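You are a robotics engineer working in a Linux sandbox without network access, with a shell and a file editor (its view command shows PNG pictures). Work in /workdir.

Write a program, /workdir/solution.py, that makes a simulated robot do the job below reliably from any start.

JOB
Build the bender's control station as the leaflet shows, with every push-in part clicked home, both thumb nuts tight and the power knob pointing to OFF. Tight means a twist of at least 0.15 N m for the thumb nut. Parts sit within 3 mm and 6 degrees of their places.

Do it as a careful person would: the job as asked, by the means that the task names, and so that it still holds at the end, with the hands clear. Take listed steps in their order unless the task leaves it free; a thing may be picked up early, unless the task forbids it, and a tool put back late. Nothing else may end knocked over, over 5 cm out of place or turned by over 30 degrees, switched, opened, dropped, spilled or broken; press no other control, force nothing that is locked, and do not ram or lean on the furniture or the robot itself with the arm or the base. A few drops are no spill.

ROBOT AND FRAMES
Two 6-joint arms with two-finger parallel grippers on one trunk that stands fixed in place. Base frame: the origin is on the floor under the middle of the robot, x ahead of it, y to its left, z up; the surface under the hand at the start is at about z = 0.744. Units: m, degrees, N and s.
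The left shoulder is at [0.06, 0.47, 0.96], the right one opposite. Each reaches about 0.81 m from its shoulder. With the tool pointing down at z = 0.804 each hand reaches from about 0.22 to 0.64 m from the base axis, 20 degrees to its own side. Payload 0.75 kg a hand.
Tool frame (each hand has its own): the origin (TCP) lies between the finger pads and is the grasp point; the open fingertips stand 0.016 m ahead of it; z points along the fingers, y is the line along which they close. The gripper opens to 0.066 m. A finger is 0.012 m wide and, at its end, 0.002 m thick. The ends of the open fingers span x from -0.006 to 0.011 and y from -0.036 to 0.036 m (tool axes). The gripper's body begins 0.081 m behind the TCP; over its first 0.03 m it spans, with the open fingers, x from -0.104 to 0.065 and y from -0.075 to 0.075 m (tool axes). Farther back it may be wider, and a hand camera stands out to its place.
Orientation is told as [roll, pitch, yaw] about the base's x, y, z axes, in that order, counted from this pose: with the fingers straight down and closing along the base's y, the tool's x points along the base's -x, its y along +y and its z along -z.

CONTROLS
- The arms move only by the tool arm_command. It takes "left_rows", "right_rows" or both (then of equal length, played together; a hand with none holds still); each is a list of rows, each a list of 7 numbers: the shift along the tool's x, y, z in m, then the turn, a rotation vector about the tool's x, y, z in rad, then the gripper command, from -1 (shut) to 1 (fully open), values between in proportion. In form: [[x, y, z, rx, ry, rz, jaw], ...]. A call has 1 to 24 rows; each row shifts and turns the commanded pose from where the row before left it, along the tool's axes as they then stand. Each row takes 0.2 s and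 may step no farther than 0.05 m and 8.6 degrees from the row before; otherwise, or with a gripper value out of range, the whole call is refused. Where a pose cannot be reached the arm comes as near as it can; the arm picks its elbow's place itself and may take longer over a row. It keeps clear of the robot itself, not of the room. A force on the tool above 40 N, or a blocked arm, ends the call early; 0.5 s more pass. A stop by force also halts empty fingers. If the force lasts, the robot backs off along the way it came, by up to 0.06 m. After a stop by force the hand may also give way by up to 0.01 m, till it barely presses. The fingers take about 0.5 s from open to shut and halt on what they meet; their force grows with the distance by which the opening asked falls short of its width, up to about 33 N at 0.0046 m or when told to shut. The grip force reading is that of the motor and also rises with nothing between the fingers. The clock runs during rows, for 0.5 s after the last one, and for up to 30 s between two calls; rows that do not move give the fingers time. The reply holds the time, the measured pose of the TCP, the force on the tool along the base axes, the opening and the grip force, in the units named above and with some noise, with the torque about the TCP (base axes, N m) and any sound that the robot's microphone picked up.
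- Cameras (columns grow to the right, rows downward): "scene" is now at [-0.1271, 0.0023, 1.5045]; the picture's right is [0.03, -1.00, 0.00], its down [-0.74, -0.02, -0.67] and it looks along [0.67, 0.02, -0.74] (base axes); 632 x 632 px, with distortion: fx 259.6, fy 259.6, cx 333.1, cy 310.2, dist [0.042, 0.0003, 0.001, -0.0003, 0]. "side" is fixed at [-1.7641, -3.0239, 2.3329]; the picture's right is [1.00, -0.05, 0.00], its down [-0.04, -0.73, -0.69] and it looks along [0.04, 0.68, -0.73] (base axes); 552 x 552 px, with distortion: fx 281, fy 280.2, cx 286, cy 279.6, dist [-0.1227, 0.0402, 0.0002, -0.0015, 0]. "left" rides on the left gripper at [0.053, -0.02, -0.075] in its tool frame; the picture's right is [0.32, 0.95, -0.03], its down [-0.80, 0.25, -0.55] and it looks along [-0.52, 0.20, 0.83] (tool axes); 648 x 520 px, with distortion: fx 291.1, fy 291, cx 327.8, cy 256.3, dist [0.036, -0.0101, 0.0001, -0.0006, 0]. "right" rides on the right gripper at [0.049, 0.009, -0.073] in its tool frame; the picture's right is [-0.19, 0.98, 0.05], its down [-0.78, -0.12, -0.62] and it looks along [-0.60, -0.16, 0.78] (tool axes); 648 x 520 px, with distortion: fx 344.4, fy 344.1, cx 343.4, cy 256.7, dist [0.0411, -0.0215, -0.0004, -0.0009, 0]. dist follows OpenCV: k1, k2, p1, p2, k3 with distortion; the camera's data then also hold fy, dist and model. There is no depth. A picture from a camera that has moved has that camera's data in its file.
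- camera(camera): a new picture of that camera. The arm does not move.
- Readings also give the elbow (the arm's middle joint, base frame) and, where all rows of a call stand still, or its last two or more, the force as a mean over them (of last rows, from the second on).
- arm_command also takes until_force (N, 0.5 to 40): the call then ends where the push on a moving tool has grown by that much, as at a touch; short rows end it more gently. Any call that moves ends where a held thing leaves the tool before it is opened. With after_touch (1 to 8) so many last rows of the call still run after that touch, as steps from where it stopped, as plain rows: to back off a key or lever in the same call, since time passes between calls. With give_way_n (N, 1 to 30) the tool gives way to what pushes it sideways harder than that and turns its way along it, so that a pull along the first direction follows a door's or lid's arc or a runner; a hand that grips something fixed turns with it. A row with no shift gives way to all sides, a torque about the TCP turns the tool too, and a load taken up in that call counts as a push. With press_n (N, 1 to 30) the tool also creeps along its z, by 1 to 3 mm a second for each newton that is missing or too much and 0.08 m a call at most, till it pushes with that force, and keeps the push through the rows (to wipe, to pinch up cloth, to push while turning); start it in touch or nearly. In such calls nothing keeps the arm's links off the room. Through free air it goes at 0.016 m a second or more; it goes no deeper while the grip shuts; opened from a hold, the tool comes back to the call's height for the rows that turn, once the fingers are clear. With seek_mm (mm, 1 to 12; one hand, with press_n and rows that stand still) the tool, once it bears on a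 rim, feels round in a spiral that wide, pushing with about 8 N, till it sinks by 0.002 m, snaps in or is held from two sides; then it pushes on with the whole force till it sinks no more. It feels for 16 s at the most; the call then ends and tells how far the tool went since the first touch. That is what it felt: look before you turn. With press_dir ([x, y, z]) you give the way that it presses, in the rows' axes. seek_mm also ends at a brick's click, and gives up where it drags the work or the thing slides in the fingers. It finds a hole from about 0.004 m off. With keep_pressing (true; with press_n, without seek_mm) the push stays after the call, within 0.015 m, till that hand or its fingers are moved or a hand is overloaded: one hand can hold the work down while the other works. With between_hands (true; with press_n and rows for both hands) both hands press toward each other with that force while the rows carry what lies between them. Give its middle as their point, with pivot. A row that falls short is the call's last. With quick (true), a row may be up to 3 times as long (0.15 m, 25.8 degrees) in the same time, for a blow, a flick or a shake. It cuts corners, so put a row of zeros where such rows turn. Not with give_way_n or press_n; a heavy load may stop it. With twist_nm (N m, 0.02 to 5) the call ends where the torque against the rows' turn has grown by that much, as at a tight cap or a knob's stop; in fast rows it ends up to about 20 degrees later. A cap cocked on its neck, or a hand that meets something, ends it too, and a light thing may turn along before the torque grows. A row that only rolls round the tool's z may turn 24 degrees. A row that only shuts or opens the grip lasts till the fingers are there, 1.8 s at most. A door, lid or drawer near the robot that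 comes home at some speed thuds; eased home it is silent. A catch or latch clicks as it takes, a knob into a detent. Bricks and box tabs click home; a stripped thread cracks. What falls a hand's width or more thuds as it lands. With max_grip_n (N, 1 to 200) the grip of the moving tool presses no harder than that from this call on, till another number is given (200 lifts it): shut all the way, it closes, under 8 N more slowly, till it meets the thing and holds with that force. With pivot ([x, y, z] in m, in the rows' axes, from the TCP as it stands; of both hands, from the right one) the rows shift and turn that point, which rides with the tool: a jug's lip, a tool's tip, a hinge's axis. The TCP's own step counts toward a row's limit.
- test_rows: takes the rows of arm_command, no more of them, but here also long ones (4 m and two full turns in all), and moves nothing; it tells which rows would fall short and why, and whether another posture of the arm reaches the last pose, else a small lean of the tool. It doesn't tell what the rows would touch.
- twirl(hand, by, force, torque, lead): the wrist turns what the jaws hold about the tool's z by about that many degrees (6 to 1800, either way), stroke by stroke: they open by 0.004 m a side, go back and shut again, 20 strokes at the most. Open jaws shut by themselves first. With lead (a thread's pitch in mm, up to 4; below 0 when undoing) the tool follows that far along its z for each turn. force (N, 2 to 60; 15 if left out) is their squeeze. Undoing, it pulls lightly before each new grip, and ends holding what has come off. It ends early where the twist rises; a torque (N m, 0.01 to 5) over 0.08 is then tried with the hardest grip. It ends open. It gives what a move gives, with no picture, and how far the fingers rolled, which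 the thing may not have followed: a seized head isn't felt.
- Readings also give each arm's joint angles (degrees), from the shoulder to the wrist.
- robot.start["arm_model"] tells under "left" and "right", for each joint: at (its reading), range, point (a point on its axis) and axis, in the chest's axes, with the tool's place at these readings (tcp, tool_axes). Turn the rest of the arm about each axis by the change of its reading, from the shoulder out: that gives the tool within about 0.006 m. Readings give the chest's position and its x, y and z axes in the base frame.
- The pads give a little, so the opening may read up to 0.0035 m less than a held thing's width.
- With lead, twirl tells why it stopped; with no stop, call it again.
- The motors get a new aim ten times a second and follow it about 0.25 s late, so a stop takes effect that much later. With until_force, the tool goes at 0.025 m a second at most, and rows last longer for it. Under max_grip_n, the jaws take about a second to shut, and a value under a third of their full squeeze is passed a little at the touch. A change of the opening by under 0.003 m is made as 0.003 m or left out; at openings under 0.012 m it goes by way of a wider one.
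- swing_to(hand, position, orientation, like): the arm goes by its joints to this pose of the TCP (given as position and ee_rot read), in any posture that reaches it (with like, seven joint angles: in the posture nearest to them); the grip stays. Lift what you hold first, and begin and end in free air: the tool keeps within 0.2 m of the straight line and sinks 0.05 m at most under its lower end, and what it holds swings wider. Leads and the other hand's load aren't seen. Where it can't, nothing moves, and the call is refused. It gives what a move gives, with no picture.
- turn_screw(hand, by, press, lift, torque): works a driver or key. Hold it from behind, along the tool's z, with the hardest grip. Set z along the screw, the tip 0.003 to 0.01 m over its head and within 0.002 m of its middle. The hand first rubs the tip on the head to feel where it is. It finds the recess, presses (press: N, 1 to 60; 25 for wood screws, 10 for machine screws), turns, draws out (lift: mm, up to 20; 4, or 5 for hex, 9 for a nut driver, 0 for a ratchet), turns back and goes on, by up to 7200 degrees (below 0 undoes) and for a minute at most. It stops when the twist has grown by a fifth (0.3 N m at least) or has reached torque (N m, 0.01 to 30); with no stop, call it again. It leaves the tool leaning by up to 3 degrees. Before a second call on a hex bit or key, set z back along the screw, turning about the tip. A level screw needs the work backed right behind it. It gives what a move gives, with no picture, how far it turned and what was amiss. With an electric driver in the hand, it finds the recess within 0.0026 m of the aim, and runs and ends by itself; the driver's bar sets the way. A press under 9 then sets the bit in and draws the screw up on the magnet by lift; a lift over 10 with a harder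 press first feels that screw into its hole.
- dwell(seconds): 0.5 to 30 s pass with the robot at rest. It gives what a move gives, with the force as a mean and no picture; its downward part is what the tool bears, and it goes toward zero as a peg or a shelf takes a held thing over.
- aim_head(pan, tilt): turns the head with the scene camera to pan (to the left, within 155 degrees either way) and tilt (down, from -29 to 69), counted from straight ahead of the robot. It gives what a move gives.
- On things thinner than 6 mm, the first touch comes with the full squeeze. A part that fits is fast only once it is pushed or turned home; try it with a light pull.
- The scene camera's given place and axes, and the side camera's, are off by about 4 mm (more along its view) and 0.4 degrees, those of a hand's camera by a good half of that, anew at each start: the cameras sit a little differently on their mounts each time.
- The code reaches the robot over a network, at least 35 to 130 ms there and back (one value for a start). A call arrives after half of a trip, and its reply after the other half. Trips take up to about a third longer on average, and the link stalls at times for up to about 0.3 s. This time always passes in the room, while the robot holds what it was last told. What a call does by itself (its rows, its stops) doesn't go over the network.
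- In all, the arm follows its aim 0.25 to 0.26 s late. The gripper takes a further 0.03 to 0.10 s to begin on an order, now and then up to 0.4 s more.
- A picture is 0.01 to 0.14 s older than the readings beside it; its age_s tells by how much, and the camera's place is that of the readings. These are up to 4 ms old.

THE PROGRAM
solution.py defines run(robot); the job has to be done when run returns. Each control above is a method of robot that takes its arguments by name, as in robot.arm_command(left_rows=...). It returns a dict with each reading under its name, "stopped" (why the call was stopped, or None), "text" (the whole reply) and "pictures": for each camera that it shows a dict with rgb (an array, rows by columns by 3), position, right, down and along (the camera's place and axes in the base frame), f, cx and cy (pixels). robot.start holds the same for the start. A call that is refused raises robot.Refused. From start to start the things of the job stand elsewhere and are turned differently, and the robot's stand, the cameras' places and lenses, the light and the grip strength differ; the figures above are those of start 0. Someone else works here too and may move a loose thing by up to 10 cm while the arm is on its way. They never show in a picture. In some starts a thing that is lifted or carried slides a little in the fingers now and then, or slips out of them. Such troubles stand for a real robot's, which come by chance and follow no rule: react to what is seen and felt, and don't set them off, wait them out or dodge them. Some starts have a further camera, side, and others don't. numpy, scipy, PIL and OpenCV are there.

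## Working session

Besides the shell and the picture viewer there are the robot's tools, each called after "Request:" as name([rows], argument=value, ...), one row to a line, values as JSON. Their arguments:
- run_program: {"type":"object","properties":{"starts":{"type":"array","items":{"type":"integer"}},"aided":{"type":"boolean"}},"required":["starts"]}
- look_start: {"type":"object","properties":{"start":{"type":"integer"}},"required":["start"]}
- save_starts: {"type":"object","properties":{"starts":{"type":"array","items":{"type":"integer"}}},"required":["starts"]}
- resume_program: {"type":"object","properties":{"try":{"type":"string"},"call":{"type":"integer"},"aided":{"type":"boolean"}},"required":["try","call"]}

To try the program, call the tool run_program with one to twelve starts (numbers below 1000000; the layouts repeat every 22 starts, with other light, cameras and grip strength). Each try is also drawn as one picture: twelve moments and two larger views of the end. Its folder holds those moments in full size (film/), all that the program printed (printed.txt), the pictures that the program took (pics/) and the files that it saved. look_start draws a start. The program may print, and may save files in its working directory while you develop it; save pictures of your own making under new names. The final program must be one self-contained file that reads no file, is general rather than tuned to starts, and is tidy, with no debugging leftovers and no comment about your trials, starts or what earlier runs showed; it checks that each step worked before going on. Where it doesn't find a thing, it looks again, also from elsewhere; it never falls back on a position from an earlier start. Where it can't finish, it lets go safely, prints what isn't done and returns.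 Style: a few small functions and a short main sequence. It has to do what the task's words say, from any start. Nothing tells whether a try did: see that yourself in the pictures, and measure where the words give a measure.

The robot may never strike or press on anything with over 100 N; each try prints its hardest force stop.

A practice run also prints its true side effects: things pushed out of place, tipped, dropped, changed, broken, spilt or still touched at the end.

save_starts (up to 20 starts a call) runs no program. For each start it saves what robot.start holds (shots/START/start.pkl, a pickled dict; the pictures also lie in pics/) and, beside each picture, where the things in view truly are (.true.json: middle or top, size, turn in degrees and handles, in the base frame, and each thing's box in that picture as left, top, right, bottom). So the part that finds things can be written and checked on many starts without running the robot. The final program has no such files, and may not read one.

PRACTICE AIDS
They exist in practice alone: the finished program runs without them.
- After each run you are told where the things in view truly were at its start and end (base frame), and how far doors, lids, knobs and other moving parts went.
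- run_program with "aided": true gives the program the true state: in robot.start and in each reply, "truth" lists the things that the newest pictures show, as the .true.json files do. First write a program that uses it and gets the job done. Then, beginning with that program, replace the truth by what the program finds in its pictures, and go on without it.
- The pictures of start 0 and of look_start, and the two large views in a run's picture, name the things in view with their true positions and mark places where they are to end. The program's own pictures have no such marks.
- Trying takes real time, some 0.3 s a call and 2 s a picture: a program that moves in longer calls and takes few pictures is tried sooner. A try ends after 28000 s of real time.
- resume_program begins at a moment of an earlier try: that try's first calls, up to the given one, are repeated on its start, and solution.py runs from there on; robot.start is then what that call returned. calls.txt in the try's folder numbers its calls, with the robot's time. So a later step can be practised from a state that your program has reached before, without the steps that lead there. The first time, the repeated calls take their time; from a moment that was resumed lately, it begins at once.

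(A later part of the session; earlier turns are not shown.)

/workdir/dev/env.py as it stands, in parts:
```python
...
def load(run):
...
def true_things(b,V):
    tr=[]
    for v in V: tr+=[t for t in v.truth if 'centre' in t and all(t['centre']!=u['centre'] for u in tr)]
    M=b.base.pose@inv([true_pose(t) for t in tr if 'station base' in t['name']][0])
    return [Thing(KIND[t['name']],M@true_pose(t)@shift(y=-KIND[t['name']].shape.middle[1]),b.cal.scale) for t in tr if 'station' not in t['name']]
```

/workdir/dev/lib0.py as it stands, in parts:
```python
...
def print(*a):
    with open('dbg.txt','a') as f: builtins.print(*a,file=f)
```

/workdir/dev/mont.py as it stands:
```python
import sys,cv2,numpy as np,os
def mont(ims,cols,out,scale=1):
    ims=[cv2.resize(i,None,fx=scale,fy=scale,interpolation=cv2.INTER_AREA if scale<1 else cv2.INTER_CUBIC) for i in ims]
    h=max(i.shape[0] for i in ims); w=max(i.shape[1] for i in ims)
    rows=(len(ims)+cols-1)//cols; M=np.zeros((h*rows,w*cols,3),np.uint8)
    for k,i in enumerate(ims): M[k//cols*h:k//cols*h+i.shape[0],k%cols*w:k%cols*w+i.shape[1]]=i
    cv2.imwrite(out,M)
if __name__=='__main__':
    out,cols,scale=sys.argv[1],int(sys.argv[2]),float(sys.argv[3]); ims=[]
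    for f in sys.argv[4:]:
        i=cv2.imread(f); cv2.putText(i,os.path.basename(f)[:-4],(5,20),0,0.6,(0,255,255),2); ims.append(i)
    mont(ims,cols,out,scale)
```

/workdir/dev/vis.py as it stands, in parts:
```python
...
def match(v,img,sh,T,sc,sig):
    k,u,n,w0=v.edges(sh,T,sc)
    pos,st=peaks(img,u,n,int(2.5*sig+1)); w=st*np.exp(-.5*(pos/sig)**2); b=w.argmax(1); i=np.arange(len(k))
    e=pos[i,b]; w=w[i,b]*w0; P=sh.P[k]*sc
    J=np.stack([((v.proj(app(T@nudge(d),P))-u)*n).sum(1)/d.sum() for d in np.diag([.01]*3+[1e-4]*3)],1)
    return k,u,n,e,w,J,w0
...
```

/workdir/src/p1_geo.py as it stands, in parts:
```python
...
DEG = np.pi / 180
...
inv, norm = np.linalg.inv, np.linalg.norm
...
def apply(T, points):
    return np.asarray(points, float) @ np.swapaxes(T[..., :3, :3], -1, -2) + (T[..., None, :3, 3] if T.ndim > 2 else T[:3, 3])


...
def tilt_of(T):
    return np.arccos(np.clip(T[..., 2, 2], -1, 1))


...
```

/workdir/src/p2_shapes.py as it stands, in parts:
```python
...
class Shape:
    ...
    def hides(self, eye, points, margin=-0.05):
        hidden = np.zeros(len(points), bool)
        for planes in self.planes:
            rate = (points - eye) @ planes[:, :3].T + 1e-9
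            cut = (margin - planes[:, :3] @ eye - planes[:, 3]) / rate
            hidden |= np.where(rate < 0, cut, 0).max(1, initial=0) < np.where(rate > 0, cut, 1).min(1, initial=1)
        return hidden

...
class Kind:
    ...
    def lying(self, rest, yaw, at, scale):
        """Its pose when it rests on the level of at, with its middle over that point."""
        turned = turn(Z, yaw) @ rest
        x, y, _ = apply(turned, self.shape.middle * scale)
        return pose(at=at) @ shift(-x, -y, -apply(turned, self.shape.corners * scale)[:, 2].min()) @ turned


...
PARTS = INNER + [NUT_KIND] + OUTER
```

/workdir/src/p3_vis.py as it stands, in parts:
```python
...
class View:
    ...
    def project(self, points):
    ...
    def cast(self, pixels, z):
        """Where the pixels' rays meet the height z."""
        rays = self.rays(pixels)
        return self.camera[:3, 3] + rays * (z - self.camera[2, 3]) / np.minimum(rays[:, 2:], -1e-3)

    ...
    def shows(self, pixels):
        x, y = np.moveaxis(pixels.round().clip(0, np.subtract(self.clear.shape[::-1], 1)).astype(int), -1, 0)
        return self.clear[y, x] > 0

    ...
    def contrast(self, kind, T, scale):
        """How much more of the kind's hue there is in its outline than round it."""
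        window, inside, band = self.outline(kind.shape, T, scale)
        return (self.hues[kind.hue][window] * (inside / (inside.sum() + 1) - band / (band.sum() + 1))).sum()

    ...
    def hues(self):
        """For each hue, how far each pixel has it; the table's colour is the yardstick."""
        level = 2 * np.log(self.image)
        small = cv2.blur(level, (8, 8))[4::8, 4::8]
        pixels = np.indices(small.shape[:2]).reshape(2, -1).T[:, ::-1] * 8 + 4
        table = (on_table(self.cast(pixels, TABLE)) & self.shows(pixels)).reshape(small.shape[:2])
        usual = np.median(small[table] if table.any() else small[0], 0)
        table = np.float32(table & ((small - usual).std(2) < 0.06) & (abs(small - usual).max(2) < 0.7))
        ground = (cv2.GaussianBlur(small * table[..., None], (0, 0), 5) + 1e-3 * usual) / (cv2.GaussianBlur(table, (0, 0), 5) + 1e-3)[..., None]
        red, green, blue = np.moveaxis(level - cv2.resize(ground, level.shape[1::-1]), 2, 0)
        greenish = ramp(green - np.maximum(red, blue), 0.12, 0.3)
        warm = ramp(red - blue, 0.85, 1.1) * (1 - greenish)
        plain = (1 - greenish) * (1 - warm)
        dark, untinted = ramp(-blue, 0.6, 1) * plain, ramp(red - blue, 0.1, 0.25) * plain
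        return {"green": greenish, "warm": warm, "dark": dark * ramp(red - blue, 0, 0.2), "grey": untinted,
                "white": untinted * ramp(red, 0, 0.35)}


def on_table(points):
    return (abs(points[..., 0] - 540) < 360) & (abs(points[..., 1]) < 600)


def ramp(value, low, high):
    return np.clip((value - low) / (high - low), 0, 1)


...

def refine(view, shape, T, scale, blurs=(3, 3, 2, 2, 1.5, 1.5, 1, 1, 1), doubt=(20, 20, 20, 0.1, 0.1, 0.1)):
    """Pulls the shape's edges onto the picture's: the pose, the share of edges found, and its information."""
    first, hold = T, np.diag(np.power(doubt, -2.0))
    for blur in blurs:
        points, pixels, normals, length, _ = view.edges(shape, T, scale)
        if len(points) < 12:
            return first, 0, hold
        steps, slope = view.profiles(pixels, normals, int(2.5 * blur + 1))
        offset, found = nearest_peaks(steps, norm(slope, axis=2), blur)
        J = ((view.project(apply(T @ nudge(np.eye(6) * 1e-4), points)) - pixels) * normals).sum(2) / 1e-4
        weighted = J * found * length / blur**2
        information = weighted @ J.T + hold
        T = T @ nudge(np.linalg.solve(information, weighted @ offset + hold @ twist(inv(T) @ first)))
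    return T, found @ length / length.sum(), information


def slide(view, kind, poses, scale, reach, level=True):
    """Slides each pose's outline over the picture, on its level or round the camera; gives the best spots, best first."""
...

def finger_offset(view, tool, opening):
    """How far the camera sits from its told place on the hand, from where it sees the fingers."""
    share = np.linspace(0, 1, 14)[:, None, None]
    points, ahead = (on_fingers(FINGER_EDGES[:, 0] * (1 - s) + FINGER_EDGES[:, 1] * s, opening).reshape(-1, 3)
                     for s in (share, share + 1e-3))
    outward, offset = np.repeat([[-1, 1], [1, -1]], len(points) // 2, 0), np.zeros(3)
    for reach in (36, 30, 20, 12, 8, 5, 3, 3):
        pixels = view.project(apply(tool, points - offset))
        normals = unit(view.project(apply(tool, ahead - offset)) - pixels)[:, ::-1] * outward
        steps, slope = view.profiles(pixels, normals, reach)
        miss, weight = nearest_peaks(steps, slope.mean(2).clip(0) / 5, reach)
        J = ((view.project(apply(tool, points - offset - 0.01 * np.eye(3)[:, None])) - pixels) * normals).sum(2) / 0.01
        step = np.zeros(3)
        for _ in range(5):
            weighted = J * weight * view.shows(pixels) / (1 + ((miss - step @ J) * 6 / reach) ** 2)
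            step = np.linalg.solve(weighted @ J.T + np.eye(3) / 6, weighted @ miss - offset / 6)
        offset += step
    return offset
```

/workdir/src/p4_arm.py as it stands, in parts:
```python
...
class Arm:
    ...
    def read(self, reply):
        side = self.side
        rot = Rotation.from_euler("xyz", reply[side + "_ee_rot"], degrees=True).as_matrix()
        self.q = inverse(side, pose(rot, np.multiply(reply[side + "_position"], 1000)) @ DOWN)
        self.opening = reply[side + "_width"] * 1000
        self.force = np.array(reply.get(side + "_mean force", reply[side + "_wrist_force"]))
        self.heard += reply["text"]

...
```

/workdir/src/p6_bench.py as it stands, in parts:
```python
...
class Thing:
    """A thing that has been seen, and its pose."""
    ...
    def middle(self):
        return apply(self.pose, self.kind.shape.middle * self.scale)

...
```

View /workdir/v/a.png

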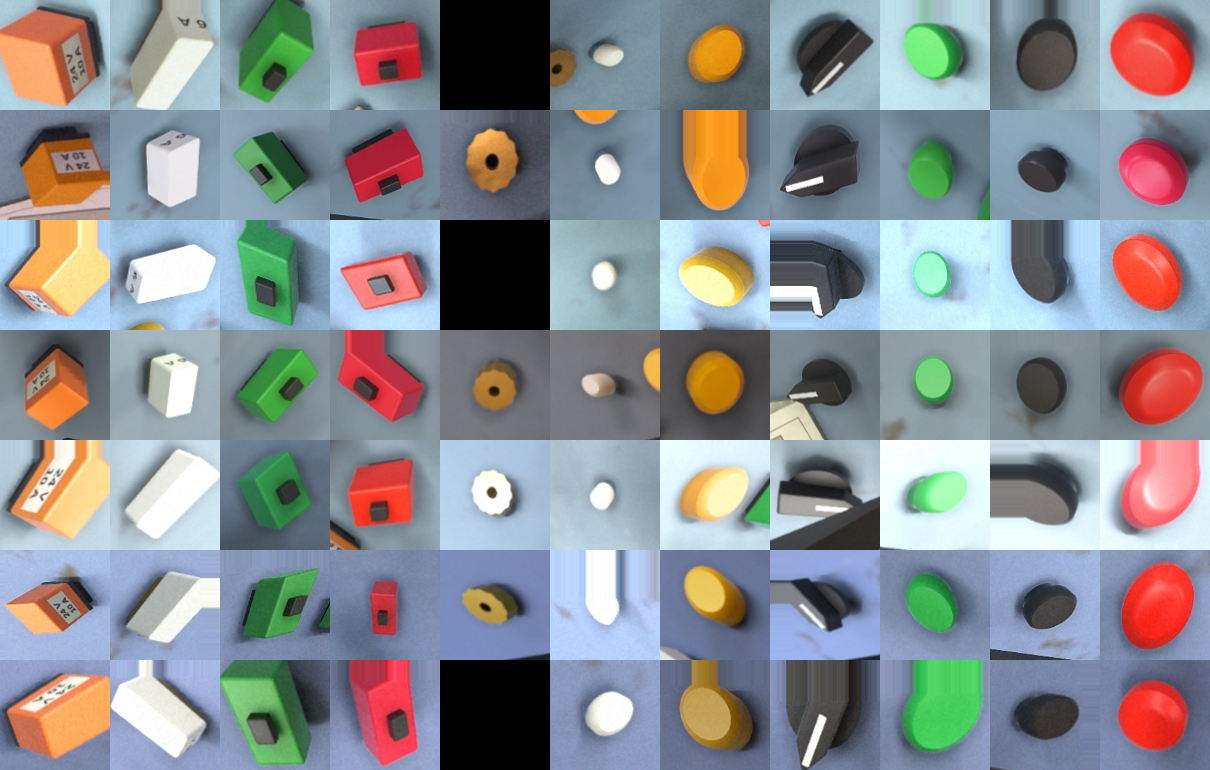

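```bash
cd /workdir/src; python3 - <<'EOF'
s=open('p3_vis.py').read()
a=s.index("        greenish = ramp("); b=s.index("def on_table")
s=s[:a]+'''        greenish, warm = ramp(np.minimum(green - red + 0.1, green - blue), 0.2, 0.35), ramp(red - blue, 0.5, 0.75)
        reddish, dim = ramp(red - 2 * green + blue, 0.25, 0.5), ramp(-green, 0.35, 0.7)
        untinted, plain = ramp(red - blue, 0.08, 0.18), (1 - greenish) * (1 - warm)
        return {"green": greenish, "red": warm * reddish, "amber": warm * (1 - reddish), "grey": np.maximum(untinted, dim),
                "white": plain * (1 - dim) * np.maximum(untinted, ramp(green, 0.2, 0.4)), "black": plain * dim * ramp(red - blue, -0.05, 0.1)}


'''+s[b:]
s=s.replace('''def finger_offset(''','''def match(view, kind, T, scale, reach):
    """Fits a part that lies on the table within reach pixels of T: its pose, how well it fits, and the information."""
    for T in slide(view, kind, [T], scale, reach):
        T, score, information = refine(view, kind.shape, T, scale, (2, 1.5, 1, 1), (3, 3, 0.3, 0.003, 0.003, 0.1))
        return T, (score + view.contrast(kind, T, scale)) / 2, information
    return T, 0, None


def blobs(view, hue, level):
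    """The places on the level where the picture has a patch of the hue that could be a part."""
    mask = cv2.morphologyEx(np.uint8(view.hues[hue] * view.clear > 0.6), cv2.MORPH_OPEN, np.ones((5, 5)))
    depth, places = cv2.distanceTransform(cv2.morphologyEx(mask, cv2.MORPH_CLOSE, np.ones((7, 7))), cv2.DIST_L2, 3), []
    while depth.max() > 4:
        row, column = np.unravel_index(depth.argmax(), depth.shape)
        at = view.cast((column, row), level)[0]
        grain = norm(at - view.camera[:3, 3]) / view.focal[0]
        if on_table(at) and grain < 1.2 and 3.5 < depth.max() * grain < 30:
            places.append(at)
        cv2.circle(depth, (int(column), int(row)), int(max(26 / grain, 2 * depth.max())), 0, -1)
    return places


def finger_offset(''')
# refine in the base frame's axes, about the thing's origin
s=s.replace('''    first, hold = T, np.diag(np.power(doubt, -2.0))
''','''    axes = np.kron(np.eye(2), (inv(frame) @ T)[:3, :3])
    first, hold = T, axes.T @ np.diag(np.power(doubt, -2.0)) @ axes
''')
s=s.replace("doubt=(20, 20, 20, 0.1, 0.1, 0.1)):","doubt=(20, 20, 20, 0.1, 0.1, 0.1), frame=np.eye(4)):")
open('p3_vis.py','w').write(s)
s=open('p2_shapes.py').read()
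for n,h in (("NUT","amber"),("RELAY","amber"),("BLOCK","red"),("LENS","amber"),("STOP","red")): s=s.replace(f'{n}, "warm"',f'{n}, "{h}"')
s=s.replace('"dark"','"black"')
open('p2_shapes.py','w').write(s)
EOF
cat > /workdir/dev/t4.py <<'EOF'
exec(open('/workdir/dev/env.py').read())
for k in PARTS: print(k.name,[int(round(tilt_of(r)/DEG)) for r in k.rests],end='; ')
def hidden(b,view,at,things):
    return any(t.kind.shape.hides(apply(inv(t.pose),view.camera[:3,3])/t.scale,apply(inv(t.pose),[at])/t.scale)[0] for t in things)
def faces(b,view,at):
    return norm(at-view.camera[:3,3])<380 and view.shows(view.project(at+np.r_[np.eye(3),-np.eye(3)]*6)).all() and not hidden(b,view,at,(b.base,b.cover,b.leaflet))
def recognise(b,views):
    sc,table=b.cal.scale,b.cal.table; found=[]; nb=0
    for view in views:
        for hue in sorted({k.hue for k in PARTS}):
            for at in blobs(view,hue,table+15):
                if not faces(b,view,at) or hidden(b,view,view.cast(view.project(at),table)[0],[b.base,b.cover,b.leaflet]+[t for s,t in found if s>.66]): continue
                nb+=1
                for kind in [k for k in PARTS if k.hue==hue]:
                    for rest in kind.rests:
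                        yaws=np.arange(0,360/(kind.turns if abs(rest[2,2])>.99 else 1),15)*DEG
                        for T in slide(view,kind,[kind.lying(rest,yaw,view.cast(view.project(at),table+kind.shape.middle[2])[0]*[1,1,0]+[0,0,table],sc) for yaw in yaws],sc,14)[:1]:
                            T,s,_=match(view,kind,T,sc,2); t=Thing(kind,T,sc)
                            if s>.45:
                                ss=[match(v,kind,T,sc,5)[1] for v in views if faces(b,v,t.middle)]; t.ss=ss
                                found.append(((sum(ss)+.4)/(len(ss)+1),t))
    return sorted(found,key=lambda f:-f[0]),nb
for r in sys.argv[1:]:
    b,V,_=load('029_start'+r); TT=true_things(b,V); t0=time.time()
    F,nb=recognise(b,[v for v in V if v.tag=='sweep']); print('\n',r,nb,len(F),'%.0fs'%(time.time()-t0)); acc=[]
    for s,t in F:
        if all(norm((t.middle-u.middle)[:2])>22 for u in acc):
            acc.append(t); near=min(TT,key=lambda u:norm(u.middle-t.middle)); d=norm(near.middle-t.middle)
            alt=[(s2,u) for s2,u in F if norm((u.middle-t.middle)[:2])<22 and (u.kind is not t.kind or abs(tilt_of(u.pose)-tilt_of(t.pose))>.3)][:1]
            print(f'{t.kind.name:20s} {s:.2f} n{len(t.ss)} tilt {tilt_of(t.pose)/DEG:.0f}', f'ok {d:.1f}' if d<12 and near.kind is t.kind else f'?? {t.middle.round()}', [f'{s2:.2f} {u.kind.name} {tilt_of(u.pose)/DEG:.0f}' for s2,u in alt])
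    print('missed',[(u.kind.name,u.middle.round()) for u in TT if all(norm(u.middle-t.middle)>12 for t in acc)])
EOF
OMP_NUM_THREADS=1 python3 /workdir/dev/t4.py 45 50
```

```text
relay [0, 180, 90, 90]; fuse carrier [0, 180, 90, 90]; green contact block [0, 180, 90, 90]; red contact block [0, 180, 90, 90]; thumb nut [0, 180, 44, 90]; pilot bulb [0, 180, 90]; lamp lens [0, 180, 90, 118]; power knob [0, 180, 59, 90, 49, 121, 54, 90, 49, 121]; green button cap [0, 180, 77, 90]; black button cap [0, 180, 77, 90]; stop button cap [0, 180, 63, 90]; 
 45 105 235 45s
green button cap     0.76 n4 tilt 0 ok 3.5 ['0.55 green button cap 180']
stop button cap      0.72 n3 tilt 0 ok 4.3 ['0.56 stop button cap 63']
green contact block  0.68 n3 tilt 0 ok 3.4 ['0.60 green contact block 180']
red contact block    0.67 n4 tilt 0 ok 4.4 ['0.59 red contact block 180']
fuse carrier         0.66 n3 tilt 0 ok 1.6 ['0.54 fuse carrier 180']
pilot bulb           0.65 n2 tilt 0 ok 0.5 ['0.55 pilot bulb 180']
fuse carrier         0.65 n4 tilt 0 ok 1.5 ['0.56 fuse carrier 90']
power knob           0.65 n4 tilt 0 ok 0.7 ['0.49 black button cap 77']
green contact block  0.64 n2 tilt 0 ok 2.0 ['0.59 green contact block 180']
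black button cap     0.63 n4 tilt 0 ok 3.2 ['0.49 black button cap 77']
lamp lens            0.62 n1 tilt 0 ok 0.9 ['0.60 lamp lens 180']
thumb nut            0.61 n1 tilt 0 ?? [364. 346. 749.] ['0.53 thumb nut 180']
fuse carrier         0.60 n3 tilt 0 ok 0.9 ['0.53 fuse carrier 90']
relay                0.55 n4 tilt 0 ok 1.1 ['0.39 relay 180']
relay                0.55 n4 tilt 0 ok 3.6 ['0.47 lamp lens 118']
thumb nut            0.54 n2 tilt 0 ?? [292. 344. 749.] ['0.44 thumb nut 44']
power knob           0.49 n1 tilt 121 ?? [ 338. -543.  753.] ['0.48 black button cap 90']
fuse carrier         0.44 n1 tilt 90 ?? [760. -82. 754.] ['0.43 fuse carrier 0']
pilot bulb           0.43 n3 tilt 90 ?? [ 737. -207.  746.] ['0.54 fuse carrier 180']
lamp lens            0.38 n3 tilt 90 ?? [655. -75. 754.] ['0.47 lamp lens 118']
missed []

 50 55 153 21s
stop button cap      0.76 n3 tilt 0 ok 1.5 ['0.66 stop button cap 63']
red contact block    0.73 n4 tilt 0 ok 1.0 ['0.62 red contact block 90']
thumb nut            0.73 n4 tilt 0 ?? [511.  69. 758.] ['0.65 thumb nut 180']
green contact block  0.72 n3 tilt 0 ok 1.2 ['0.61 green contact block 180']
green contact block  0.70 n3 tilt 0 ok 1.5 ['0.58 green contact block 180']
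thumb nut            0.70 n4 tilt 0 ?? [503. 215. 758.] ['0.61 thumb nut 180']
fuse carrier         0.69 n2 tilt 0 ok 1.6 ['0.55 fuse carrier 90']
relay                0.68 n3 tilt 0 ok 1.8 ['0.43 lamp lens 90']
fuse carrier         0.66 n2 tilt 0 ok 2.1 ['0.54 fuse carrier 90']
power knob           0.61 n3 tilt 0 ok 1.3 ['0.48 black button cap 77']
lamp lens            0.61 n3 tilt 180 ok 4.2 ['0.60 lamp lens 0']
black button cap     0.60 n3 tilt 0 ok 1.6 ['0.48 black button cap 77']
pilot bulb           0.57 n3 tilt 0 ok 1.8 ['0.48 pilot bulb 180']
fuse carrier         0.57 n1 tilt 0 ok 1.5 ['0.51 fuse carrier 180']
fuse carrier         0.49 n1 tilt 90 ?? [ 431. -294.  756.] ['0.45 fuse carrier 0']
pilot bulb           0.45 n3 tilt 90 ?? [ 707. -388.  756.] ['0.41 fuse carrier 90']
stop button cap      0.32 n1 tilt 0 ?? [ 734. -355.  766.] []
fuse carrier         0.29 n3 tilt 180 ?? [ 743. -414.  765.] []
missed [('relay', array([ 430., -286.,  771.])), ('green button cap', array([ 257., -424.,  762.]))]
```

```bash
cat > /workdir/dev/t2.py <<'EOF'
exec(open('/workdir/dev/env.py').read())
ims=[]
b,V,_=load('029_start50'); V=[v for v in V if v.tag=='sweep'][9:]
for v in V[1:6]+V[6:7]:
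    h=v.hues; m=np.dstack([h['black'],h['green']+.6*h['amber'],h['red']+h['amber']])+h['white'][...,None]
    ims+=[v.rgb[:330,:,::-1],np.uint8(255*m.clip(0,1)*v.clear[...,None])[:330]]
mont(ims,4,'/workdir/v/a.png',.55)
EOF
OMP_NUM_THREADS=1 python3 /workdir/dev/t2.py
```

```text
(no output)
```

View /workdir/v/a.png

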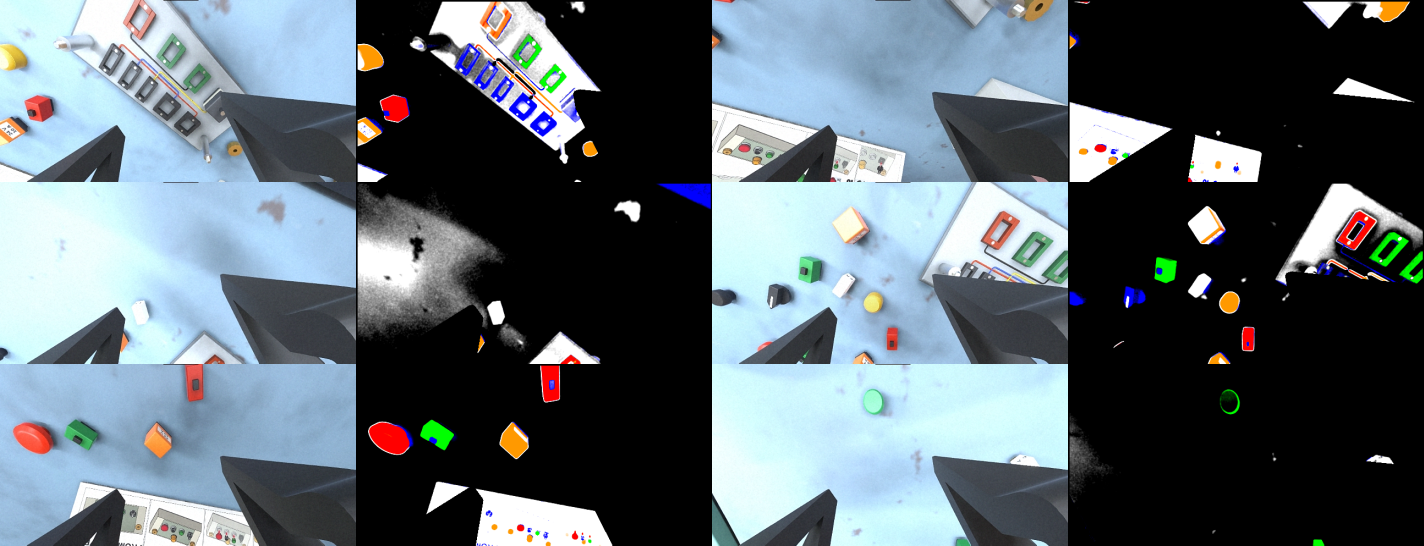

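```bash
cd /workdir; for r in 020 021 022 023; do echo == $r; sed -n '/^def run/,$p' runs/${r}_start0/solution.py | tail -n +3 | cut -c1-260; done; tail -n 22 runs/023_start0/dbg.txt | cut -c1-200
```

```text
== 020
    resync(a, shift(z=50)@S@inv(held))
    for h in (35,22,17,13,10): a.line(shift(z=h)@S@inv(held), 5); dbg(h, tw(inv(S)@a.tool@held), a.force)
    feel(a, held, S, 7, 3, 14)
    v = a.look(); C2,s,H = refine(v,COVER,C,sc); dbg('cover',s,off(C2,C)); N,s,H = refine(v,NUT,v.tool@held,1); dbg('nut',s,off(N,v.tool@held))
    cv2.imwrite('d%03d.png'%Spy.n, v.rgb[130:330,220:420,::-1])
    save('nuton', arms, cal, C=C2, S=S, held=held)
== 021
    def pic(): cv2.imwrite('d%03d.png'%Spy.n, a.look().rgb[130:330,220:420,::-1])
    resync(a, shift(z=50)@S@inv(held)); dbg(a.q/DEG)
    S0 = S; S = S@turn(Z,120*DEG)
    for h in (50,35,22,17,13,10): a.line(shift(z=h)@S@inv(held), 5 if h<50 else 40); dbg(h, tw(inv(S0)@a.tool@held), a.force, a.q[5]/DEG)
    for k in range(0,271,30):
        p = (inv(S)@a.tool@held)[:3,3]
        bear(a, S@shift(z=p[2])@turn(Z,-k*DEG), held, (0,0,-2), 4); dbg(k, tw(inv(S0)@a.tool@held), a.force, robot.last['left_torque'])
        if k%90==0: pic()
    save('nuton', arms, cal, C=C, S=S0, held=held)
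    a.line(shift(z=4)@a.tool, touching=True); dbg('pull', tw(inv(S0)@a.tool@held), a.force); pic()
    a.line(shift(z=8)@a.tool, touching=True); dbg('pull', tw(inv(S0)@a.tool@held), a.force); pic()
== 022
    def pic(): cv2.imwrite('d%03d.png'%Spy.n, a.look().rgb[130:330,220:420,::-1])
    for i in range(3):
        r = robot.twirl(hand=a.side, by=1800, force=15, torque=0.25, lead=1.25); a.read(r); dbg('twirl', r['time'], r['stopped'], tw(inv(S)@a.tool@DOWN), a.q/DEG, a.force, r['left_torque'], a.opening)
        pic()
    dbg({k:v for k,v in r.items() if not k.startswith(('left','right','pict','text','chest','truth'))})
    resync(a, shift(z=70)@a.tool); refit(a, cal, COVER, C, 'cover', 50)
== 023
    def pic(): cv2.imwrite('d%03d.png'%Spy.n, a.look().rgb[130:330,220:420,::-1])
    def log(t): dbg(t, robot.last['time'], tw(inv(S)@a.tool@DOWN)[:3], '%.1f'%(a.q[5]/DEG), a.force, robot.last['left_torque'][2], '%.1f'%a.opening)
    def roll(to, step=23, **k):
        aim = a.aim.copy(); aim[5] = to*DEG
        return a.send(np.linspace(a.aim, aim, int(abs(aim[5]-a.aim[5])/DEG/step)+2)[1:], **k)
    h = 25
    for i in range(12):
        a.grip(34); roll(150)
        T = flat(*apply(S,(-.5,1.1,h)), yaw_of(a.tool@DOWN))@DOWN; a.goal = a.q; a.line(T); a.grip(0, max_grip_n=12); log('grip')
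        ok = roll(-150, 15, twist_nm=0.12); log('turn'); h = max(19, h-1)
        if i%2==0 or not ok: pic()
        if not ok: break
    save('snug', arms, cal, C=C, S=S)
    a.grip(34); roll(60); T = flat(*apply(S,(-.5,1.1,h)), yaw_of(a.tool@DOWN))@DOWN; a.goal = a.q; a.line(T); a.grip(0, max_grip_n=200); log('grip')
    for i in range(10):
        ok = roll(a.aim[5]/DEG-1.5, 1); log('tight')
    a.grip(40); a.line(shift(z=70)@a.tool); refit(a, cal, COVER, C, 'cover', 50)
[188] grip 375.1 [ 0.03  1.4  20.18] 149.0 [-0.77  1.14  0.28] 0.0 24.7
[189] turn 380.5 [-1.16  1.29 19.19] -149.3 [-3.5  3.4  3.5] 0.02 24.3
[193] grip 388.1 [ 0.13  0.99 19.08] 149.6 [-0.54  0.67  0.98] 0.0 24.3
[194] turn 392.7 [-0.17  0.78 18.18] -149.1 [-1.8  3.7  0.4] -0.01 24.3
[199] grip 400.0 [-0.17  0.98 18.18] 149.5 [-1.69  1.28  0.14] 0.0 24.3
[200] turn 404.6 [-0.37  1.08 17.08] -148.5 [ 0.6  0.7 -0.1] 0.16 24.3
[204] grip 411.5 [-0.87  2.09 16.78] 149.5 [-1.46  1.48  0.34] 0.01 24.5
[205]    >> stopped in row 13 (left hand): the torque grew by the amount asked; the commanded pose is now the measured one
[205] turn 416.2 [-3.36  3.99 16.21] -8.3 [-2.7  1.5  0.2] -0.06 24.7
[206] SAVED snug
[210] grip 420.3 [ 1.42 -0.91 19.26] 60.4 [-0.49  0.67 -0.44] -0.03 23.9
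[211] tight 421.3 [ 1.42 -0.91 19.26] 60.1 [-0.9  1.6  1. ] 0.15 23.9
[212] tight 422.2 [ 2.32 -1.21 19.36] 58.9 [0.1 0.1 0.4] 0.21 23.9
[213] tight 423.3 [ 2.22 -1.31 19.35] 57.4 [-2.7  3.1  0.7] 0.27 23.8
[214] tight 424.2 [ 2.21 -1.31 19.34] 55.6 [-2.1  2.4 -0.9] 0.33 23.8
[215] tight 425.2 [ 2.12 -1.31 19.46] 54.8 [-2.2  0.8  0.2] 0.31 23.8
[216] tight 426.2 [ 2.11 -1.31 19.45] 52.9 [-2.3  2.8 -0.3] 0.33 23.8
[217] tight 427.3 [ 2.02 -1.31 19.86] 52.1 [-0.1  0.   0.5] 0.36 23.8
[218] tight 428.3 [ 2.41 -1.51 19.85] 50.5 [-1.5  3.1  0.5] 0.34 23.9
[219] tight 429.3 [ 2.62 -1.91 20.55] 48.8 [-1.5  2.   0. ] 0.38 23.9
[220] tight 430.3 [ 2.62 -1.91 20.65] 47.2 [-2.3  1.3 -0.1] 0.43 23.9
[224] refit cover 0.8344586598176262 [ 1.51 -1.74 -0.07 -0.   -0.16 -1.12]
```

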